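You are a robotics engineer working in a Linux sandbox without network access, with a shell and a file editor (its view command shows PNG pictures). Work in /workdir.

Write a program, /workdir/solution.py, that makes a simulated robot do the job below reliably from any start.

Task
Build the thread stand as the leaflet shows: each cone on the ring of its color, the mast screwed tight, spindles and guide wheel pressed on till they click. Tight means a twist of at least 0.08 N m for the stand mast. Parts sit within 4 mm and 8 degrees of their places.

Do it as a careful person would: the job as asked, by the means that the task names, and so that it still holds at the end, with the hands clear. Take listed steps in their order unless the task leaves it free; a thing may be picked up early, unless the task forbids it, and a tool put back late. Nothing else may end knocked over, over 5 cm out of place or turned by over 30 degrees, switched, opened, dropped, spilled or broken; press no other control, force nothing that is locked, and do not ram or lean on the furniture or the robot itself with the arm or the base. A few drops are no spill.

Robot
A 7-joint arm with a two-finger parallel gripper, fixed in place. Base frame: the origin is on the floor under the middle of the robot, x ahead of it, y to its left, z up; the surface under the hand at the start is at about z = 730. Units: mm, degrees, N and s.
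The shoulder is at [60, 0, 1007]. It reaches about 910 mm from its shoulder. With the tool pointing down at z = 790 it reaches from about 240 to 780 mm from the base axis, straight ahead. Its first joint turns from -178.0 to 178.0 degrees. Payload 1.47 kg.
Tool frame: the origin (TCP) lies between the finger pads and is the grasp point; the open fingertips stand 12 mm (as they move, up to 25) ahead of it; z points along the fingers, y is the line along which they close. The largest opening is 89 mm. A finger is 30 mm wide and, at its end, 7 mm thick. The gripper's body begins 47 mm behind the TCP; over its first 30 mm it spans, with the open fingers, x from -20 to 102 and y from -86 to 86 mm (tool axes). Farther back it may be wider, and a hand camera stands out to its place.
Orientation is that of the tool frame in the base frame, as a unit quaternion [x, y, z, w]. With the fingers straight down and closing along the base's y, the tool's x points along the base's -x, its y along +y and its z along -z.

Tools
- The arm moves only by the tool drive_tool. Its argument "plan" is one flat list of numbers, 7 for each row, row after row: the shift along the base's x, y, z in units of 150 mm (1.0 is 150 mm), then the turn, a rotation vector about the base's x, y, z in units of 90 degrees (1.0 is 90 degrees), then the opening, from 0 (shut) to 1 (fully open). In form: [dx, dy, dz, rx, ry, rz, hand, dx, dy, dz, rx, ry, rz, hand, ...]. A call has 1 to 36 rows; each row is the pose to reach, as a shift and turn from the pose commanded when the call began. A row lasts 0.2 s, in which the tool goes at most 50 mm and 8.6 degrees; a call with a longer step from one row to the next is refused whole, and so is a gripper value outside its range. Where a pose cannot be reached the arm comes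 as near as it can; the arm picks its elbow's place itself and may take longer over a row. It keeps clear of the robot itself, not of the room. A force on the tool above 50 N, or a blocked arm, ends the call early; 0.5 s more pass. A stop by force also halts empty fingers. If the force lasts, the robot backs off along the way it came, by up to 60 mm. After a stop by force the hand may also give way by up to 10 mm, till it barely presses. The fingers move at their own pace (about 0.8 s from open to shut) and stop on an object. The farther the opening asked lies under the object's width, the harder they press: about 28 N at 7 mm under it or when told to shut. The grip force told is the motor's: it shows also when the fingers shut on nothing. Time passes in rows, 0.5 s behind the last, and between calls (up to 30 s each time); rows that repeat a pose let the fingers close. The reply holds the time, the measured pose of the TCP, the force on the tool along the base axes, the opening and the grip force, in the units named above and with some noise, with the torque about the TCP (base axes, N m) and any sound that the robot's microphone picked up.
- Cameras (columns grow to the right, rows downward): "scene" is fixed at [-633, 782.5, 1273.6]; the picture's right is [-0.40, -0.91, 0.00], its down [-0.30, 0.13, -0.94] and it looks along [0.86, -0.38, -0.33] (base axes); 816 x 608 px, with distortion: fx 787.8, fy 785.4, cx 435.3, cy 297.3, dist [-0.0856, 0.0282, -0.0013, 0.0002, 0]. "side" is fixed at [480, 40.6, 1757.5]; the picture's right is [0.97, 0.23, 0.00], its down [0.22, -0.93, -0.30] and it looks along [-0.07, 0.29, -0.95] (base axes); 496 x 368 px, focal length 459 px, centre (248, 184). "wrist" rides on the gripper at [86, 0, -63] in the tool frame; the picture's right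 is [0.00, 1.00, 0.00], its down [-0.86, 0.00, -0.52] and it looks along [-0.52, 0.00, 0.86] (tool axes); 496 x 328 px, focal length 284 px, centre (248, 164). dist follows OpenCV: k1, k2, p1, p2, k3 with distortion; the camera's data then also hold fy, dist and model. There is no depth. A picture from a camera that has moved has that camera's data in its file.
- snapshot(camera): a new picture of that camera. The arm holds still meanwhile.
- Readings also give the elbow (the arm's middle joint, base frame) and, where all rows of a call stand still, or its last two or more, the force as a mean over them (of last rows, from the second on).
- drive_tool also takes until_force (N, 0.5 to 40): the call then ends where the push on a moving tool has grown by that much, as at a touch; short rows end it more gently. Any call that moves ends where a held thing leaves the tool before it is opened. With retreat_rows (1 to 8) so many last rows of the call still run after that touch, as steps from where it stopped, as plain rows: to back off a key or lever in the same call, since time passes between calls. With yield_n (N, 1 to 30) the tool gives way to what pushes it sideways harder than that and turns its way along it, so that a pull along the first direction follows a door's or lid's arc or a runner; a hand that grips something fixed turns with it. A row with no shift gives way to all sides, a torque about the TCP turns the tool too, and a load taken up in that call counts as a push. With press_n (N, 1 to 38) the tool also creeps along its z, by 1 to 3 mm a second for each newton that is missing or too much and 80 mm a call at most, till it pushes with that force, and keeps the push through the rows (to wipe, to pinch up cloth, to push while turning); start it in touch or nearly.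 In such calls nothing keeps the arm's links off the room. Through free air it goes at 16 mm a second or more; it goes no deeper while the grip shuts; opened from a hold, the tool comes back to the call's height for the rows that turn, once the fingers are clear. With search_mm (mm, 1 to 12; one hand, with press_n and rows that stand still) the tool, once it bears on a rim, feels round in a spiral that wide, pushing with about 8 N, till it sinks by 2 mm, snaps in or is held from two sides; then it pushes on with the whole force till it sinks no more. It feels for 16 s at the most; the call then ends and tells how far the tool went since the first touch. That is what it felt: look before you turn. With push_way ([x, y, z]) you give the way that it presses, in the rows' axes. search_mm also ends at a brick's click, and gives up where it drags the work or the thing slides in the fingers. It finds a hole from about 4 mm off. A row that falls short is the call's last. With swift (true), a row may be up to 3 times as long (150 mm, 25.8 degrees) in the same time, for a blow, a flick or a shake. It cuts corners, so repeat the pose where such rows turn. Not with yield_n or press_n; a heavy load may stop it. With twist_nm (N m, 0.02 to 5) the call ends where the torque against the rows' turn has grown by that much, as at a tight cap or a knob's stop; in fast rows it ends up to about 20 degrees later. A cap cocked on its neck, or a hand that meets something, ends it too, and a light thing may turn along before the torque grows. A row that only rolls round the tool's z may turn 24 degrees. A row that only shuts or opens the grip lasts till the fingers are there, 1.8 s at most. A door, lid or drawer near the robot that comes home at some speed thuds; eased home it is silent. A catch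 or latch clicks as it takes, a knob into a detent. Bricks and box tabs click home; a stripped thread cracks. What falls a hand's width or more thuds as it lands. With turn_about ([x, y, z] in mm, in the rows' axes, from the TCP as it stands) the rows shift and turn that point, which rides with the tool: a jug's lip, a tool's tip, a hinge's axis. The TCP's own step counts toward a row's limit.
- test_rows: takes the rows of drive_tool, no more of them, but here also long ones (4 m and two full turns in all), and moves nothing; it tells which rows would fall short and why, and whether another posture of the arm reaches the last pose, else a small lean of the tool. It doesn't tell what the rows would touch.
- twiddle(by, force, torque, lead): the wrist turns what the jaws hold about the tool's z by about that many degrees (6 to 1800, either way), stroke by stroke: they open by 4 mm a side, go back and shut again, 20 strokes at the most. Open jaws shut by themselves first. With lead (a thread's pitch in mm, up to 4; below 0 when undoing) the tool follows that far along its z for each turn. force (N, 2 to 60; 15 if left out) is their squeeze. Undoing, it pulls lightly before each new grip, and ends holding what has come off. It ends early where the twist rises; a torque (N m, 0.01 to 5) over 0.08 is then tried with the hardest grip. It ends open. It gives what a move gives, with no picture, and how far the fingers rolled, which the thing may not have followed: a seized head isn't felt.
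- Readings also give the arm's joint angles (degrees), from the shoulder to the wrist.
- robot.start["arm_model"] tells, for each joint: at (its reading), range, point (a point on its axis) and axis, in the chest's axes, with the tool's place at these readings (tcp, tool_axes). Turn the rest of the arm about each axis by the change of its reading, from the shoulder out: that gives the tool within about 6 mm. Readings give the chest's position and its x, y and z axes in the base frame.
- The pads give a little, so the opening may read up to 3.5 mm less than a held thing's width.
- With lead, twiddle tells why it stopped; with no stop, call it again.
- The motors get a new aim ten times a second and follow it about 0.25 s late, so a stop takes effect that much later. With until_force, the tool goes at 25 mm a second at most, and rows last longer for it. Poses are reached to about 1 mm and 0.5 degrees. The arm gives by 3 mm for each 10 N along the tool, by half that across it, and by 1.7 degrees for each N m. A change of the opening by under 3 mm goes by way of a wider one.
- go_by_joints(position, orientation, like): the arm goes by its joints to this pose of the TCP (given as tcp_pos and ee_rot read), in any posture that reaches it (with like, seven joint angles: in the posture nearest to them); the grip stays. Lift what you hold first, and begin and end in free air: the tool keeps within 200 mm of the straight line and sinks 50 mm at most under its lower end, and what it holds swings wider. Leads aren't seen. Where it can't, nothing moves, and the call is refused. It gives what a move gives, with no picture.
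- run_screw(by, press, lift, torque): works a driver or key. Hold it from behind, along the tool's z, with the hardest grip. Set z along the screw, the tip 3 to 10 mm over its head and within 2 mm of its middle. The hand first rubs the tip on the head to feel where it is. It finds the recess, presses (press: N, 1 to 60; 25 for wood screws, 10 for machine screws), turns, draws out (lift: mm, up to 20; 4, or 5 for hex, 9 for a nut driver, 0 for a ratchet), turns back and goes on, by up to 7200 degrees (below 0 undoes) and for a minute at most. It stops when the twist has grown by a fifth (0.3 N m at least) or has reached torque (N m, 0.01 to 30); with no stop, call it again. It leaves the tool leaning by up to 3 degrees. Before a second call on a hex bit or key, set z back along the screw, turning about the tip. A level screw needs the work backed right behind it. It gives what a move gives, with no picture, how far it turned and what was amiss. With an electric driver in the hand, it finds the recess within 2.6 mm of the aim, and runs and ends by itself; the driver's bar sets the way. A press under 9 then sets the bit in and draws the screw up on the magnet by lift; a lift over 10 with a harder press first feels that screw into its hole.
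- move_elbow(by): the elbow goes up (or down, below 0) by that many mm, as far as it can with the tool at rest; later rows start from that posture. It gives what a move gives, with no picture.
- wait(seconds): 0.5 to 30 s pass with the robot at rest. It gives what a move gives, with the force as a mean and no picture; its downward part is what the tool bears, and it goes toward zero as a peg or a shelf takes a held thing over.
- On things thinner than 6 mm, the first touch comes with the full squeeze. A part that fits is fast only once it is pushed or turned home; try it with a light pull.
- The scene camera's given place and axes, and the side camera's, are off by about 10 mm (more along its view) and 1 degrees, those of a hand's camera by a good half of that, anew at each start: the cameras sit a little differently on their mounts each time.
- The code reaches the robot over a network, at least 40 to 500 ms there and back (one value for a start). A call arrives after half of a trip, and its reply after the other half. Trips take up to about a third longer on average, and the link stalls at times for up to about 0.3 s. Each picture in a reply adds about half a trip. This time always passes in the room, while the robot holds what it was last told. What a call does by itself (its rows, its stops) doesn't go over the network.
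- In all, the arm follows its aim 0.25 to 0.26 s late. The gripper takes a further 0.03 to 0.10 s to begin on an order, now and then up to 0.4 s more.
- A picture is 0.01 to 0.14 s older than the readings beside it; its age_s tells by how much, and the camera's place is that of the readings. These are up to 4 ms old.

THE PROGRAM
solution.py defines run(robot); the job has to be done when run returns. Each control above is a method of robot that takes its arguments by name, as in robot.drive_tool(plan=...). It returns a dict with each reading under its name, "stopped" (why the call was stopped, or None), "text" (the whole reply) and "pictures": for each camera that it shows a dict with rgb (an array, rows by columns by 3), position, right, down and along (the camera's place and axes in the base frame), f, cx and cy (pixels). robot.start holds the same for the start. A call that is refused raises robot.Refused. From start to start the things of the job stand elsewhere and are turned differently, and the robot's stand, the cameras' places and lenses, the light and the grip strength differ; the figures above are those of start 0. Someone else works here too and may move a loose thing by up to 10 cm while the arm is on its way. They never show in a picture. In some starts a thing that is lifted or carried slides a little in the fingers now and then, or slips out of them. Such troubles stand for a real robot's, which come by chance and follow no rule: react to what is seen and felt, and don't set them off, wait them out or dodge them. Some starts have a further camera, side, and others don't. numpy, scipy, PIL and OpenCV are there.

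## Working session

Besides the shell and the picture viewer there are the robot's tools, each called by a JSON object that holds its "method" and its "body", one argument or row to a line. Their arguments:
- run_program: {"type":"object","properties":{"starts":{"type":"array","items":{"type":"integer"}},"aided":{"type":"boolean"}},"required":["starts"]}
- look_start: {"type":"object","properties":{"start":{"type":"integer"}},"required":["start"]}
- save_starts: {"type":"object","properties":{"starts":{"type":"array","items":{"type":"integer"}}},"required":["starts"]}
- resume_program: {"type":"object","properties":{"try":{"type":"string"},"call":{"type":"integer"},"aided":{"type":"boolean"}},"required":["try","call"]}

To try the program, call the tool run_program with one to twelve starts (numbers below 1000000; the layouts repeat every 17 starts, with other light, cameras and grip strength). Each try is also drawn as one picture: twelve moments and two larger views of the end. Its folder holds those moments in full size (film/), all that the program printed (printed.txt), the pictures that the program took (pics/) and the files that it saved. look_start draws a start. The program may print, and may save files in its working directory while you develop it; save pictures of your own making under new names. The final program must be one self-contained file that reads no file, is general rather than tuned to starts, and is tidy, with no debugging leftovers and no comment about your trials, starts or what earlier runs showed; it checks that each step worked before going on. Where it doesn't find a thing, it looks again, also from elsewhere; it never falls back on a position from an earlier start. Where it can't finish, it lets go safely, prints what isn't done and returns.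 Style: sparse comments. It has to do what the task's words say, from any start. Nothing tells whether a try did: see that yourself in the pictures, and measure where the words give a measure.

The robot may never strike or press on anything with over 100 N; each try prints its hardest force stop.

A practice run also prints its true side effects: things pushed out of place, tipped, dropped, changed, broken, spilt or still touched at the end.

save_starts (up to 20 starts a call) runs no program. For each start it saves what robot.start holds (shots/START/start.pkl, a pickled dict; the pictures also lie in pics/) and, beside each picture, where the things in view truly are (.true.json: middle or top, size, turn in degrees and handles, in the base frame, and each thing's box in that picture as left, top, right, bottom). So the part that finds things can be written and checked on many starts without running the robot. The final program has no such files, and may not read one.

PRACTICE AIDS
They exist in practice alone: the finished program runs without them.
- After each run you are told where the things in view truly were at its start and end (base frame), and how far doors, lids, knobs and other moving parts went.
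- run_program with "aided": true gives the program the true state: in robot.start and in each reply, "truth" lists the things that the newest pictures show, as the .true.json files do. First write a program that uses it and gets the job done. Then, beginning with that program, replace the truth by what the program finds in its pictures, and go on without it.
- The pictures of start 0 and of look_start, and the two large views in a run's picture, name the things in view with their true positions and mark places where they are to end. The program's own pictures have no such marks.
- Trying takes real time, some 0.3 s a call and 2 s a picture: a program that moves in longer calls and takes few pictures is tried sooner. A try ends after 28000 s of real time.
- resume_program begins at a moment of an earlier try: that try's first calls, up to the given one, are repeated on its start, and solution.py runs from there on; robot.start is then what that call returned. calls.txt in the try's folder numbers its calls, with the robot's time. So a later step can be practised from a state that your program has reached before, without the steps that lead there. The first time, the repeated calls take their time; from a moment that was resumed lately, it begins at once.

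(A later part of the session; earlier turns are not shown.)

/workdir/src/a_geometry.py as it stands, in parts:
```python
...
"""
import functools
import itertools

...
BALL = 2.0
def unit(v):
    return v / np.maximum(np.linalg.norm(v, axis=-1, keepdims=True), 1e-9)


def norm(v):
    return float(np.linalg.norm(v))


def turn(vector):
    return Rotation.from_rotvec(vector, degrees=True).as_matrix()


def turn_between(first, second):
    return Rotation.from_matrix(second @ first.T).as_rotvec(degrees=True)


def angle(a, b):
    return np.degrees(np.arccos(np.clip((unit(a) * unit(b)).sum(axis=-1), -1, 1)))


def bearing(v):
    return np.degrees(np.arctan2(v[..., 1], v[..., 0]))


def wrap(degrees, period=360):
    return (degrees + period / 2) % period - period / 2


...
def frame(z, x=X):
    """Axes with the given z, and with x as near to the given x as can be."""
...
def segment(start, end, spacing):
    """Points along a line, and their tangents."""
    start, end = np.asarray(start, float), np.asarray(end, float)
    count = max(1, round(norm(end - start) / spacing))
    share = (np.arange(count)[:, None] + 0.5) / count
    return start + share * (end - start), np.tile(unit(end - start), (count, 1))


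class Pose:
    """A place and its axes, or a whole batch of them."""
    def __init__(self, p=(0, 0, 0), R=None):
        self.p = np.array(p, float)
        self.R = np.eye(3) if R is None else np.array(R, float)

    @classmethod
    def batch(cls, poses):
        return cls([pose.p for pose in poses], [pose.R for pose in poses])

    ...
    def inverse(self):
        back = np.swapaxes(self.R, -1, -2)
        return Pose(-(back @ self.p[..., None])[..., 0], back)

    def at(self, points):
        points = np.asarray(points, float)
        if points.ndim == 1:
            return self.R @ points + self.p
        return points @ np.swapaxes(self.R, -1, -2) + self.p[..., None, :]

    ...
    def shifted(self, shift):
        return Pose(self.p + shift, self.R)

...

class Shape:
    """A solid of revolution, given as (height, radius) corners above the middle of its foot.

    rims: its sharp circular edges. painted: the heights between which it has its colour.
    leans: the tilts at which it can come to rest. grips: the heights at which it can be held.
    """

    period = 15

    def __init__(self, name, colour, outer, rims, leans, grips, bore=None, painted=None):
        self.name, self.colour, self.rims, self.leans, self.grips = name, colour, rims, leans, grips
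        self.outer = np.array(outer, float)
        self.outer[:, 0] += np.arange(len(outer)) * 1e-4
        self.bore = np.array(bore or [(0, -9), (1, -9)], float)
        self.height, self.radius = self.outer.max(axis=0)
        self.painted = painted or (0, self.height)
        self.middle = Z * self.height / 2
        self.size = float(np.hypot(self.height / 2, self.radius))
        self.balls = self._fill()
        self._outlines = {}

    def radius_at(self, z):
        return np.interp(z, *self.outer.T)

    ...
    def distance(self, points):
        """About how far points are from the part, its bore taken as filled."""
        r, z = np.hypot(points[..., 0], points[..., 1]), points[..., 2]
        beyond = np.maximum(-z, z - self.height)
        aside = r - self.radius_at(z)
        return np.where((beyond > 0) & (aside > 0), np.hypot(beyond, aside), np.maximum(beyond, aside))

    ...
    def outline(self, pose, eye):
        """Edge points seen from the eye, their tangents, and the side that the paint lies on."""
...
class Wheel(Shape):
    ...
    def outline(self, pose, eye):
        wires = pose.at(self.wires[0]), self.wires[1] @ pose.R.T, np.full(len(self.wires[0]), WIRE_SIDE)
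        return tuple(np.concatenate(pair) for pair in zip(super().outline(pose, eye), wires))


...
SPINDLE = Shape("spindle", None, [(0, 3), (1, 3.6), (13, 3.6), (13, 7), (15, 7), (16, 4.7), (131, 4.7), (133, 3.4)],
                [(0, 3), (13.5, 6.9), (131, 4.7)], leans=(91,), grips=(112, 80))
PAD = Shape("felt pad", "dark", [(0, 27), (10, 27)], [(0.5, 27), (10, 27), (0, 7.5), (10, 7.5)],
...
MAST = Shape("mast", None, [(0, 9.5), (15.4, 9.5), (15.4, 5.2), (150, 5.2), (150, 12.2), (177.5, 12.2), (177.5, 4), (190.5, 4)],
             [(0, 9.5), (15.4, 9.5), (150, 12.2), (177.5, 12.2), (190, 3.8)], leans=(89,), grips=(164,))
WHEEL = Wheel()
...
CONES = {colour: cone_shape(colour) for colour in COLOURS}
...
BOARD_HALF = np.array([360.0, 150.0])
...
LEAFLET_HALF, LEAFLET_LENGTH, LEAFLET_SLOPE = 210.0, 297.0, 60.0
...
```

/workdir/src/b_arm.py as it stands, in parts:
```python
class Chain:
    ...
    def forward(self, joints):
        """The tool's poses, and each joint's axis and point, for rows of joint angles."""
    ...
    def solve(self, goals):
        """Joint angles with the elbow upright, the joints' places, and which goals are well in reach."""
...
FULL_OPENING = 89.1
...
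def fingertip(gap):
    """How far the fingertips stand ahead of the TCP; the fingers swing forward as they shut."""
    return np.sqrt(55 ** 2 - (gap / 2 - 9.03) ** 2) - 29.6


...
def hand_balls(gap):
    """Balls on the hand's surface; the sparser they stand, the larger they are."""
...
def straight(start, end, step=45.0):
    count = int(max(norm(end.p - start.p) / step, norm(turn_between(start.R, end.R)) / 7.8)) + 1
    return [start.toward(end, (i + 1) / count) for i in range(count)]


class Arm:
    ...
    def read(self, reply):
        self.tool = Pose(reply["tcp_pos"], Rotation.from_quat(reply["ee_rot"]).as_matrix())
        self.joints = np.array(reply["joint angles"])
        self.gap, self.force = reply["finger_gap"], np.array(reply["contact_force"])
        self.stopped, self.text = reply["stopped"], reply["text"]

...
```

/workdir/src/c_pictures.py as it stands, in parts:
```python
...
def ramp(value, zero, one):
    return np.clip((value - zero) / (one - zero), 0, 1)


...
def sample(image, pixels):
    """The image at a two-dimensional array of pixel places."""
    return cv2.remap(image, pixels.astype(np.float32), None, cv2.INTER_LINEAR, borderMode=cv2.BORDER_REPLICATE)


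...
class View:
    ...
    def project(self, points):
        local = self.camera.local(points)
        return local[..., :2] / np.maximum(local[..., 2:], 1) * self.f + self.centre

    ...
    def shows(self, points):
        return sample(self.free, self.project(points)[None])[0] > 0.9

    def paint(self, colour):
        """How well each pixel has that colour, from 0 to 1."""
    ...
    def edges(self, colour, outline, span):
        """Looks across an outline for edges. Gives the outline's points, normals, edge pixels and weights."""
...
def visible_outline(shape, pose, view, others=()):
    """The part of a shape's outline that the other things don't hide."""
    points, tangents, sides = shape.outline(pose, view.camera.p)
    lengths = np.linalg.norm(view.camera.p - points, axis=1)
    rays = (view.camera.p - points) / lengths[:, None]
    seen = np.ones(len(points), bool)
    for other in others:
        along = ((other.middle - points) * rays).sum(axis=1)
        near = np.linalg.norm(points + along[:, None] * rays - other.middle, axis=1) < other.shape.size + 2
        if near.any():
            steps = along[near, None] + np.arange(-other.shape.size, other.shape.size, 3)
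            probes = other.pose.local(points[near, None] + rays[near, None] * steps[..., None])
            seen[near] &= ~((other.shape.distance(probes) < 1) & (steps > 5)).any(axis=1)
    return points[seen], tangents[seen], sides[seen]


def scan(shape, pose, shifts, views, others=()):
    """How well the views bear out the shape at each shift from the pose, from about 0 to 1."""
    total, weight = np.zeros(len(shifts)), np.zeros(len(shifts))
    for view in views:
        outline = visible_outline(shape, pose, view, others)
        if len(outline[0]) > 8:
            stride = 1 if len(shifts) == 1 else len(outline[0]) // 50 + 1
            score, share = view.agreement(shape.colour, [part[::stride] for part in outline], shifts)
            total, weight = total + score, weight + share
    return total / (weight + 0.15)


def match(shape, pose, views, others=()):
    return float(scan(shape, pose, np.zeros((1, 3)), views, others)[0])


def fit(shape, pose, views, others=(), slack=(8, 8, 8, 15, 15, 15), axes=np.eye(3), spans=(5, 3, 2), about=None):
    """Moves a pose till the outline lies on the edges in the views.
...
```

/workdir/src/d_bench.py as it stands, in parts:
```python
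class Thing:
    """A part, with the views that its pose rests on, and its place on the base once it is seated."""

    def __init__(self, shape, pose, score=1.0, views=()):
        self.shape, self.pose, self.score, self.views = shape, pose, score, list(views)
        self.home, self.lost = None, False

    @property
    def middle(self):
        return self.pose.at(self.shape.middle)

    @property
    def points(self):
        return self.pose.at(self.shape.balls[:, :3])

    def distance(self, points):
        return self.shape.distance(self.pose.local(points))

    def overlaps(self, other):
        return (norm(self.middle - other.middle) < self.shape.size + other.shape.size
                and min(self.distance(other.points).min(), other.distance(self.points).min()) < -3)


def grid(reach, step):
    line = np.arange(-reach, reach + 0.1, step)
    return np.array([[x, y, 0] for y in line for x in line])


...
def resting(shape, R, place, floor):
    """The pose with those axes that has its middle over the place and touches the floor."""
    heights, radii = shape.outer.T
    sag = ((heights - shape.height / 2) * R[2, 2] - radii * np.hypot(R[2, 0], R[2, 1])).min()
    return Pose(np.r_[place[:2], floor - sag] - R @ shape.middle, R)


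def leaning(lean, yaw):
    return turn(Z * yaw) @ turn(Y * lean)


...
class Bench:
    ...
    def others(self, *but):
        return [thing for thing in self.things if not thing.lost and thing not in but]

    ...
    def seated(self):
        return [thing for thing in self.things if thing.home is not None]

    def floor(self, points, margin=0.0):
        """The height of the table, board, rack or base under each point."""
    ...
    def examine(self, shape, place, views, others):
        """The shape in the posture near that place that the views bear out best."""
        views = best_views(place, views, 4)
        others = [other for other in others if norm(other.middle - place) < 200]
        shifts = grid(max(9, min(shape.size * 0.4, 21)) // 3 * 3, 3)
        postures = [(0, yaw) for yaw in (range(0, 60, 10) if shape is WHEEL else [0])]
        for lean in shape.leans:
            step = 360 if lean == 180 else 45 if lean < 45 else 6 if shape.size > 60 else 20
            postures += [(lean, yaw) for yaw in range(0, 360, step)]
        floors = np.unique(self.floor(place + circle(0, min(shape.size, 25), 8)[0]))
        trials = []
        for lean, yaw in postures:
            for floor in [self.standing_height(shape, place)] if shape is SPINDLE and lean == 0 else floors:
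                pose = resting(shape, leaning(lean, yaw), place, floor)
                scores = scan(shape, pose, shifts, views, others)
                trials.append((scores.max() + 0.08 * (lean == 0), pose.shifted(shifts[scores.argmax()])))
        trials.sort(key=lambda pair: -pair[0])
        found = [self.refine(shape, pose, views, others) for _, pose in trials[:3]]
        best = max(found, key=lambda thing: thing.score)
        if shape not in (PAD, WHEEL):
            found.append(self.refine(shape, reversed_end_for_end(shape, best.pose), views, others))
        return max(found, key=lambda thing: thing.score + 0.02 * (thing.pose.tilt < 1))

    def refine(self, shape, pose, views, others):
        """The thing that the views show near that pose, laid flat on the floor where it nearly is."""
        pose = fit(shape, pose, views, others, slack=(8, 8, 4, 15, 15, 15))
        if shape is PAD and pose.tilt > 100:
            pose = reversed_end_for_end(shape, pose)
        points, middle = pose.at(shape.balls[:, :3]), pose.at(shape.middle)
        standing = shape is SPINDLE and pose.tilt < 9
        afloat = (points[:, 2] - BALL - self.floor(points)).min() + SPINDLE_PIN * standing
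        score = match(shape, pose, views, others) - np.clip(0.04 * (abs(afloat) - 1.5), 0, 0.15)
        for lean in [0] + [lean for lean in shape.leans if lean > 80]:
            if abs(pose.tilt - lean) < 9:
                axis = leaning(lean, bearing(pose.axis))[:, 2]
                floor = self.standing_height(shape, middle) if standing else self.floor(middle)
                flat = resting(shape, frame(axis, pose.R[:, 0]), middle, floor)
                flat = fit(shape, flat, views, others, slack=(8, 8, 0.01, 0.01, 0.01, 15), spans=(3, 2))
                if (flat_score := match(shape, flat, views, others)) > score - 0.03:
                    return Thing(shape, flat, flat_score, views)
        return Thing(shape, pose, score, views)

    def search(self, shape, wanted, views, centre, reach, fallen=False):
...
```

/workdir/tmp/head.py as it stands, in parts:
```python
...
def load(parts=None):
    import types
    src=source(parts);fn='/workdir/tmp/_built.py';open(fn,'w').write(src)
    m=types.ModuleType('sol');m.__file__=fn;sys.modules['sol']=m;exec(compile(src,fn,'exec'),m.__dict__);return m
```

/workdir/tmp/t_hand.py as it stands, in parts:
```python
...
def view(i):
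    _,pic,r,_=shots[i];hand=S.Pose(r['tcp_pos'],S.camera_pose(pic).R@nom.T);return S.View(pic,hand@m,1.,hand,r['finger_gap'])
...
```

View /workdir/tmp/m.jpg

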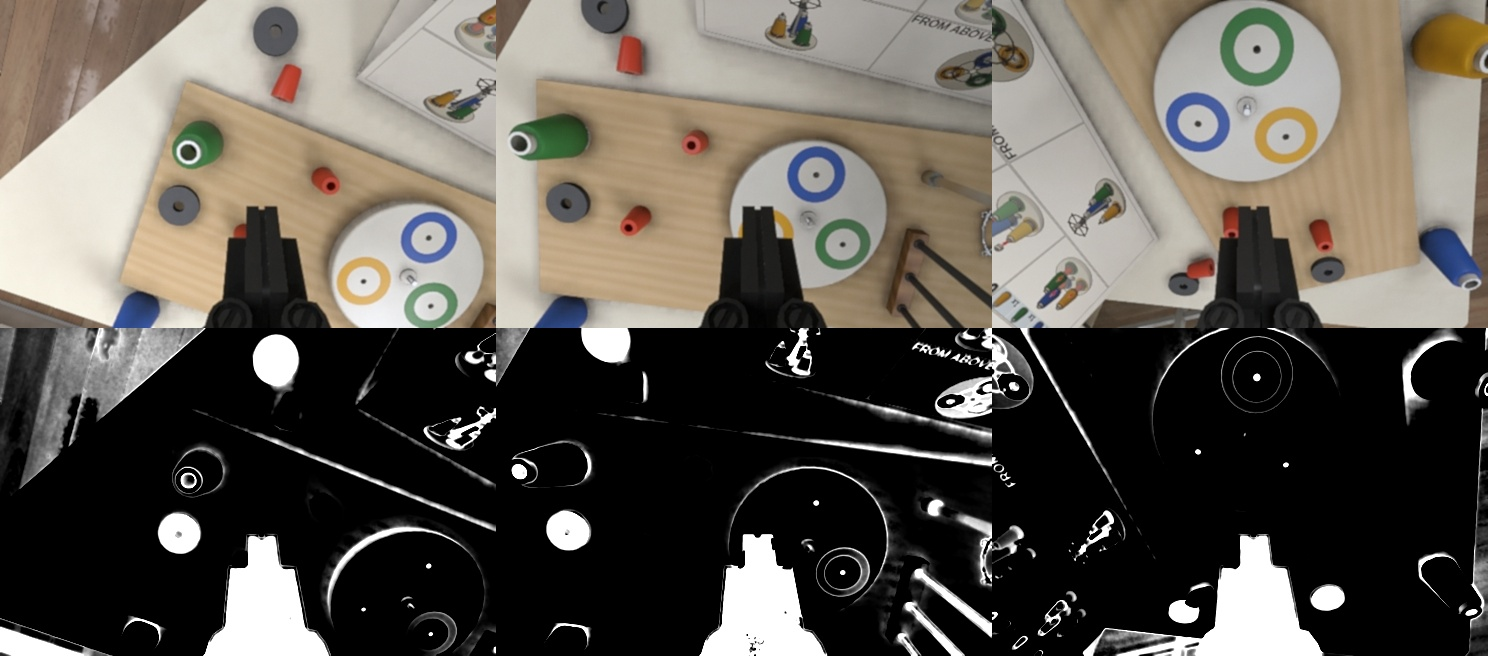

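```bash
cd /workdir && python3 - <<'E'
def sub(f,a,b):
    s=open(f).read();assert s.count(a)==1,(f,a,s.count(a));open(f,'w').write(s.replace(a,b))
A,B,C,D='src/a_geometry.py','src/b_arm.py','src/c_pictures.py','src/d_bench.py'
sub(A,'''    rims: its sharp circular edges. painted: the heights between which it has its colour.
''','''    rims: its sharp circular edges. painted, black: the heights between which it is coloured, or black.
''')
sub(A,'bore=None, painted=None):','bore=None, painted=None, black=None):')
sub(A,'self.painted = painted or (0, self.height)','self.painted, self.black = painted or (0, self.height), black')
sub(A,'leans=(91,), grips=(112, 80))','leans=(91,), grips=(112, 80), black=(20, 125))')
sub(A,'leans=(89,), grips=(164,))','leans=(89,), grips=(164,),\n             black=(153, 175))')
sub(C,'(other.shape.distance(probes) < 1)','(other.shape.distance(probes) < 1.5)')
sub(C,'''            total, weight = total + score, weight + share
''','''            unhidden = len(outline[0]) / len(shape.outline(pose, view.camera.p)[0])
            total, weight = total + score * unhidden, weight + share * unhidden
''')
sub(D,'other.distance(self.points).min()) < -3)','other.distance(self.points).min()) < -1.5)')
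sub(D,'''                trials.append((scores.max() + 0.08 * (lean == 0), pose.shifted(shifts[scores.argmax()])))
        trials.sort(key=lambda pair: -pair[0])
        found = [self.refine(shape, pose, views, others) for _, pose in trials[:3]]
''','''                trials.append((scores.max(), pose.shifted(shifts[scores.argmax()])))
        poses = [pose for _, pose in sorted(trials, key=lambda pair: -pair[0])]
        poses = poses[:3] + [pose for pose in poses[3:] if pose.tilt < 1][:len(floors)]
        found = [self.refine(shape, pose, views, others) for pose in poses]
''')
sub(D,'''                if (flat_score := match(shape, flat, views, others)) > score - 0.03:
                    return Thing(shape, flat, flat_score, views)
        return Thing(shape, pose, score, views)
''','''                if (flat_score := match(shape, flat, views, others)) > score - 0.06:
                    pose, score = flat, flat_score
        if shape.black and views:
            core = pose.at(segment(*np.outer(shape.black, Z), 4)[0])
            dark = max((sample(view.paint("dark"), view.project(core)[None]) * view.shows(core)).mean() for view in views)
            score *= ramp(dark, 0.1, 0.5)
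        return Thing(shape, pose, score, views)
''')
E
cat > src/e_plans.py <<'E'


DOWN = np.diag([-1.0, 1, -1])
POLE_PLACE, POLE_RADIUS, BACKBOARD = np.array([-105.0, 204]), 60, 405
Hold = collections.namedtuple("Hold", "cost pose width")
Grasp = collections.namedtuple("Grasp", "cost tool width opening")


class Room:
    """The room beside each point, for whatever comes to it straight from above."""

    CELL, SPAN = 2.0, np.array([700, 500])
    LEVELS = np.r_[-11:39:2, 39:320:5]

    def __init__(self, bench, things, ceiling=-99):
        self.bench = bench
        x, y = np.meshgrid(*(np.arange(-span, span + 1, self.CELL) for span in self.SPAN))
        cells = bench.board.at(np.dstack([x, y, np.zeros_like(x)]))
        along, behind, _ = np.moveaxis((cells - bench.leaflet.p) @ frame(Z, bench.leaflet.R[:, 0]), -1, 0)
        slope = np.radians(LEAFLET_SLOPE)
        card = np.minimum(behind * np.tan(slope), LEAFLET_LENGTH * np.sin(slope))
        heights = np.maximum(np.where((abs(along) < LEAFLET_HALF + 4) & (behind > -4), card, -99), ceiling)
        heights[y > BACKBOARD] = 300
        heights[np.linalg.norm(cells[..., :2] - POLE_PLACE, axis=-1) < POLE_RADIUS] = 999
        for thing in things:
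            points = bench.board.local(thing.points)
            np.maximum.at(heights, self._cells(points), points[:, 2] + BALL)
        self.sides = np.empty((len(self.LEVELS), *heights.shape), np.uint8)
        for sides, level in zip(self.sides, self.LEVELS):
            cells_apart = cv2.distanceTransform((heights < level).astype(np.uint8), cv2.DIST_L2, 5)
            sides[:] = np.minimum(cells_apart, 127) * self.CELL + 0.5

    def _cells(self, points):
        index = np.round((np.clip(points[..., :2], -self.SPAN, self.SPAN) + self.SPAN) / self.CELL).astype(int)
        return index[..., 1], index[..., 0]

    def clearance(self, points, radii, under=2.0):
        """The least room beside each row of balls, with so much kept free under them."""
        local = self.bench.board.local(points)
        layers = np.maximum(np.searchsorted(self.LEVELS, local[..., 2] - radii - under, "right") - 1, 0)
        sides = self.sides[(layers, *self._cells(local))] - BALL - radii
        over_floor = points[..., 2] - radii - self.bench.floor(points, under)
        return np.where(over_floor.min(axis=-1) > 0.6 * under, sides.min(axis=-1), -BALL)

    def crowding(self, tools, gap, under=2.0):
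        """What the lack of room costs for the hand at each pose; infinite where it doesn't fit."""
        balls = hand_balls(round(gap))
        clear = self.clearance(tools.at(balls[:, :3]), balls[:, 3], under)
        return np.where(clear > 1.5, np.maximum(14 / np.maximum(clear, 1.5) - 1, 0), np.inf)

    def arm_clearance(self, joint_points):
        wrist, elbow = joint_points[:, 4:5], joint_points[:, 3:4]
        return self.clearance(wrist + np.array([[0], [0.2], [0.4]]) * (elbow - wrist), 60.0, under=10)


@functools.lru_cache(maxsize=None)
def holds(shape):
    """The ways a part can lie between the fingers, as its pose in the tool's frame, the best first."""
    found, heights = [], np.linspace(0, shape.height, 200)
    depths = {14: 0, 8: 0.3, 3: 0.7}
    for lean, (rank, grip), depth, aside in itertools.product(
            range(-135, 136, 15), enumerate(shape.grips), depths, (0, 10, -10)):
        R = turn(Y * lean) @ DOWN
        axis = np.outer(heights - grip, R[:, 2]) + [aside, 0, -depth]
        width = 2 * shape.radius_at(heights[(abs(axis[:, 0]) < 15) & (axis[:, 2] < 0) & (axis[:, 2] > -40)]).max()
        pose = Pose([aside, 0, fingertip(width) - depth] - R[:, 2] * grip, R)
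        found.append(Hold(abs(lean) / 15 + 1.5 * (lean != 0) + 0.5 * rank + depths[depth] + abs(aside) / 7, pose, width))
    return sorted(found, key=lambda hold: hold.cost)


def spins(pose, step):
    return pose @ Pose(R=turn(np.outer(np.arange(0, 360, step), Z)))


def opening_for(width, spare=18):
    return min(width + spare, FULL_OPENING)


def cheapest(costs, poses):
    index = int(np.argmin(costs))
    return float(costs[index]), poses[index]


class Planner:
    """Chooses where the hand goes to look, grip, seat and set down, and its way there."""

    def __init__(self, arm, bench):
        self.arm, self.bench = arm, bench
        self.ceiling, self._rooms = MAST.height + 10, {}

    def room(self, *without):
        things = self.bench.others(*without)
        key = np.concatenate([[self.ceiling], self.bench.leaflet.p] + [thing.pose.p for thing in things]).tobytes()
        if key not in self._rooms:
            self._rooms = {**dict(list(self._rooms.items())[-1:]), key: Room(self.bench, things, self.ceiling)}
        return self._rooms[key]

    def strain(self, tools, room, costs, lift=0.0):
        """Adds what the arm's posture costs; infinite where a pose, or one so much above it, is out of reach."""
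        costs, open_ones = np.array(costs, float), np.flatnonzero(np.isfinite(costs))
        if len(open_ones):
            tools = tools[open_ones]
            joints, points, reached = self.arm.chain.solve(tools)
            reached &= room.arm_clearance(points) > 10
            if lift and reached.any():
                reached &= self.arm.chain.solve(tools.shifted(Z * lift))[2]
            awkward = ramp(abs(joints[:, 6]), 120, 165) + 2 * ramp(abs(joints[:, 5]), 25, 0) + ramp(joints[:, 3], 55, 38)
            travel = np.abs(joints - self.arm.joints).max(axis=1) / 150
            costs[open_ones] += np.where(reached, angle(tools.axis, -Z) / 40 + awkward + travel, np.inf)
        return costs

    def viewpoint(self, point, distance, mount, carried, yaw=None):
        """A pose from which the hand camera shows the point from about that distance."""
        outward = unit((point - self.arm.chain.shoulder) * [1, 1, 0])
        tools, costs = [], []
        for tilt, spin, extra in itertools.product(range(0, 51, 10), range(-150, 151, 30), (0, 50, 100, 170)):
            R = turn(np.cross(outward, Z) * tilt) @ turn(Z * (bearing(outward) + 180 + spin)) @ DOWN
            ray = R @ mount.R @ unit(np.array([0, -0.2, 1]))
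            tools.append(Pose(point - ray * (distance + extra) - R @ mount.p, R))
            costs.append(angle(ray, -Z) / 20 + extra / 25 + (0 if yaw is None else abs(spin - yaw) / 15))
        tools, room, balls = Pose.batch(tools), self.room(*carried), self.moving_balls(carried)
        clear = room.clearance(tools.at(balls[:, :3]), balls[:, 3], under=20)
        return cheapest(self.strain(tools, room, np.where(clear > 20, costs, np.inf)), tools)

    def grasp(self, thing, purpose, barred=(), without=()):
        """The best grasp whose hold suits the purpose, which gives a cost for a hold; None if there is none."""
        around, whole, best = self.room(thing, *without), self.room(*without), None
        turns = spins(Pose(thing.pose.p, frame(thing.pose.axis, Z)), 15)
        for hold in holds(thing.shape):
            if best and hold.cost + 2 > best.cost:
                break
            tools = turns @ hold.pose.inverse()
            costs = np.where([any(same_pose(tool, other, 6, 8) for other in barred) for tool in tools], np.inf, 0)
            costs += around.crowding(tools, hold.width)
            if not np.isfinite(costs).any():
                continue
            openings = [opening_for(hold.width, spare) for spare in (18, 10)]
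            open_costs = np.array([around.crowding(tools, gap) + 0.3 * whole.crowding(tools, gap) + extra
                                   for gap, extra in zip(openings, (0, 0.6))])
            costs = self.strain(tools, around, (costs + open_costs.min(axis=0)) / 2, lift=40)
            index = costs.argmin()
            cost = hold.cost + costs[index]
            if cost < (best.cost if best else np.inf) and (cost := cost + purpose(hold)) < (best.cost if best else np.inf):
                best = Grasp(cost, tools[index], hold.width, openings[open_costs[:, index].argmin()])
        return best

    def seating(self, thing, held, width, seat):
        """The cost of seating a part so held, and the tool's pose where it is let go, over its home if need be."""
        room, home = self.room(thing), seat.pose(self.bench)
        tools = spins(home, thing.shape.period) @ held.inverse()
        costs = self.strain(tools, room, np.zeros(len(tools)), lift=seat.entry + 45)
        best = np.inf, None
        for drop in np.arange(0, seat.drop + 1, 3):
            usable = np.flatnonzero(costs + drop / 40 < best[0])
            if len(usable):
                lifted = tools[usable].shifted(Z * drop)
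                crowding = (room.crowding(lifted, width) + room.crowding(lifted, opening_for(width, 14))) / 2
                best = min(best, cheapest(costs[usable] + crowding + drop / 40, lifted), key=lambda pair: pair[0])
        return best

    def free_spots(self, thing):
        """Roomy places on the board, within easy reach and away from where the thing was."""
        room, reach = self.room(thing), BOARD_HALF - max(thing.shape.radius + 12, 40)
        local = grid(BOARD_HALF[0], 15)
        spots = self.bench.board.at(local[(np.abs(local[:, :2]) < reach).all(axis=1)])
        spots = spots[self.bench.floor(spots, thing.shape.size / 2 + 8) < self.bench.board.p[2] + 1]
        free = room.clearance(spots[:, None] + Z * 5, 0.0)
        merit = np.minimum(free, 90) - np.maximum(abs(np.linalg.norm(spots[:, :2], axis=1) - 550) - 80, 0) / 2
        chosen = []
        for index in np.argsort(-merit):
            if len(chosen) < 6 and free[index] > thing.shape.radius + 10 and all(
                    norm(spots[index] - spot) > 50 for spot in chosen):
                chosen.append(spots[index])
        return chosen

    def setting_down(self, thing, held, width, upright):
        """The cost of setting a held part down on the board, upright or lying with its top toward the robot."""
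        shape, room = thing.shape, self.room(thing)
        leans = [lean for lean in shape.leans if 80 < lean < 100]
        if shape in (SPINDLE, MAST) if upright else not leans:
            return np.inf, None
        held = Pose(held.p, frame(held.axis, np.cross(Y, held.axis)))
        poses, costs = [], []
        for (rank, spot), yaw in itertools.product(enumerate(self.free_spots(thing)), range(0, 360, 15)):
            for lean in [0] if upright else [leans[0], -leans[0]]:
                poses.append(resting(shape, leaning(lean, yaw), spot, spot[2]))
                costs.append(rank / 4 + (0 if upright else angle(poses[-1].axis, -spot * [1, 1, 0]) / 25))
        if not poses:
            return np.inf, None
        poses = Pose.batch(poses)
        tools, costs = poses @ held.inverse(), np.array(costs)
        costs[angle(tools.axis, -Z) > 95] = np.inf
        costs[room.clearance(poses.shifted(Z * 2).at(shape.balls[::3, :3]), BALL) < 8] = np.inf
        for gap in (width, opening_for(width)):
            usable = np.isfinite(costs)
            costs[usable] += room.crowding(tools[usable], gap) / 2
        return cheapest(self.strain(tools, room, costs, lift=40), tools)

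    def moving_balls(self, carried):
        balls = [hand_balls(round(max(self.arm.gap, self.arm.opening)))]
        balls += [np.c_[thing.held.at(thing.shape.balls[::2, :3]), thing.shape.balls[::2, 3]] for thing in carried]
        return np.vstack(balls)

    def route(self, goal, carried):
        """Poses that rise, swing by the joints and come straight down on the goal, and the room that they leave."""
        chain, room, balls = self.arm.chain, self.room(*carried), self.moving_balls(carried)
        rises, legs = np.arange(0, 301, 20), []
        for end in (self.arm.aim, goal):
            joints, _, reached = chain.solve(Pose.batch([end.shifted(Z * rise) for rise in rises]))
            count = len(rises) if reached[1:].all() else reached[1:].argmin() + 1
            legs.append((joints[:count], (end.at(balls[:, :3])[:, 2] - balls[:, 3]).min() + rises[:count]))
        legs[0][0][:, 6] = self.arm.joints[6] + wrap(legs[0][0][:, 6] - self.arm.joints[6])
        lowest = max(lows[0] for _, lows in legs)
        if norm((goal.p - self.arm.aim.p)[:2]) > 90:
            lowest = max(lowest, self.bench.board.p[2] + CONES["blue"].height + 20)
        best = -np.inf, None
        for arch, level in itertools.product((0, 7, 16), lowest + np.arange(0, 241, 24)):
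            up, down = (min(np.searchsorted(lows, level - 0.1), len(lows) - 1) for _, lows in legs)
            tools, points = self._swing(legs[0][0][up], legs[1][0][down], arch)
            clear = min(room.clearance(tools.at(balls[:, :3]), balls[:, 3], under=12).min(),
                        room.arm_clearance(points).min())
            if clear > best[0]:
                start, end = self.arm.aim.shifted(Z * rises[up]), goal.shifted(Z * rises[down])
                rows = (straight(self.arm.aim, start) + [start]) * bool(up) + list(tools)[3:-1:3]
                best = clear, rows + [end] + ([end] + straight(end, goal)) * bool(down) + [goal]
            if clear > 18:
                break
        return best

    def _swing(self, first, last, arch):
        """Poses a third of a row apart between two postures, with the arm raised by the arch midway."""
        def postures(shares):
            raised = arch * np.sin(np.pi * shares) ** 0.7
            return first + np.outer(shares, last - first) + np.outer(raised, [0, -1, 0, 0, 0, 1, 0])

        shares = np.linspace(0, 0.9999, 60)
        tools = self.arm.chain.forward(postures(shares))[0]
        turns = Rotation.from_matrix(tools.R[1:] @ tools.R[:-1].transpose(0, 2, 1)).magnitude()
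        steps = np.maximum(np.linalg.norm(np.diff(tools.p, axis=0), axis=1) / 43, np.degrees(turns) / 7.5)
        rows = np.r_[0, np.cumsum(steps + 1e-6)]
        shares = np.interp(np.linspace(0, rows[-1], 3 * int(rows[-1]) + 4), rows, shares)
        return self.arm.chain.forward(postures(shares))[::2]
E
python3 - <<'E'
def sub(f,a,b):
    s=open(f).read();assert s.count(a)==1,(f,a,s.count(a));open(f,'w').write(s.replace(a,b))
A,B,C,D='/workdir/src/a_geometry.py','/workdir/src/b_arm.py','/workdir/src/c_pictures.py','/workdir/src/d_bench.py'
sub(A,'import functools\n','import collections\nimport functools\n')
sub(A,'''class Shape:
''','''def same_pose(first, second, shift, degrees):
    return norm(first.p - second.p) < shift and norm(turn_between(first.R, second.R)) < degrees


class Shape:
''')
sub(A,'''        self.R = np.eye(3) if R is None else np.array(R, float)
''','''        self.R = np.eye(3) if R is None else np.array(R, float)
''')
sub(D,'''    """A part, with the views that its pose rests on, and its place on the base once it is seated."""
''','''    """A part and the views that show it. held and home are its pose in the hand and on the base."""
''')
sub(D,'self.home, self.lost = None, False','self.held, self.home, self.lost = None, None, False')
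E
```

```text
(no output)
```

```bash
cd /workdir && wc -l src/*.py && python3 -c "
import sys;sys.path.insert(0,'tmp');import head;S=head.load();print('ok',[n for n in ('Room','Planner','same_pose','holds') if hasattr(S,n)])" && grep -n "held, self.home" src/d_bench.py
```

```text
  295 src/a_geometry.py
  142 src/b_arm.py
  233 src/c_pictures.py
  202 src/d_bench.py
  242 src/e_plans.py
 1114 total
ok ['Room', 'Planner', 'same_pose', 'holds']
8:        self.held, self.home, self.lost = None, None, False
```

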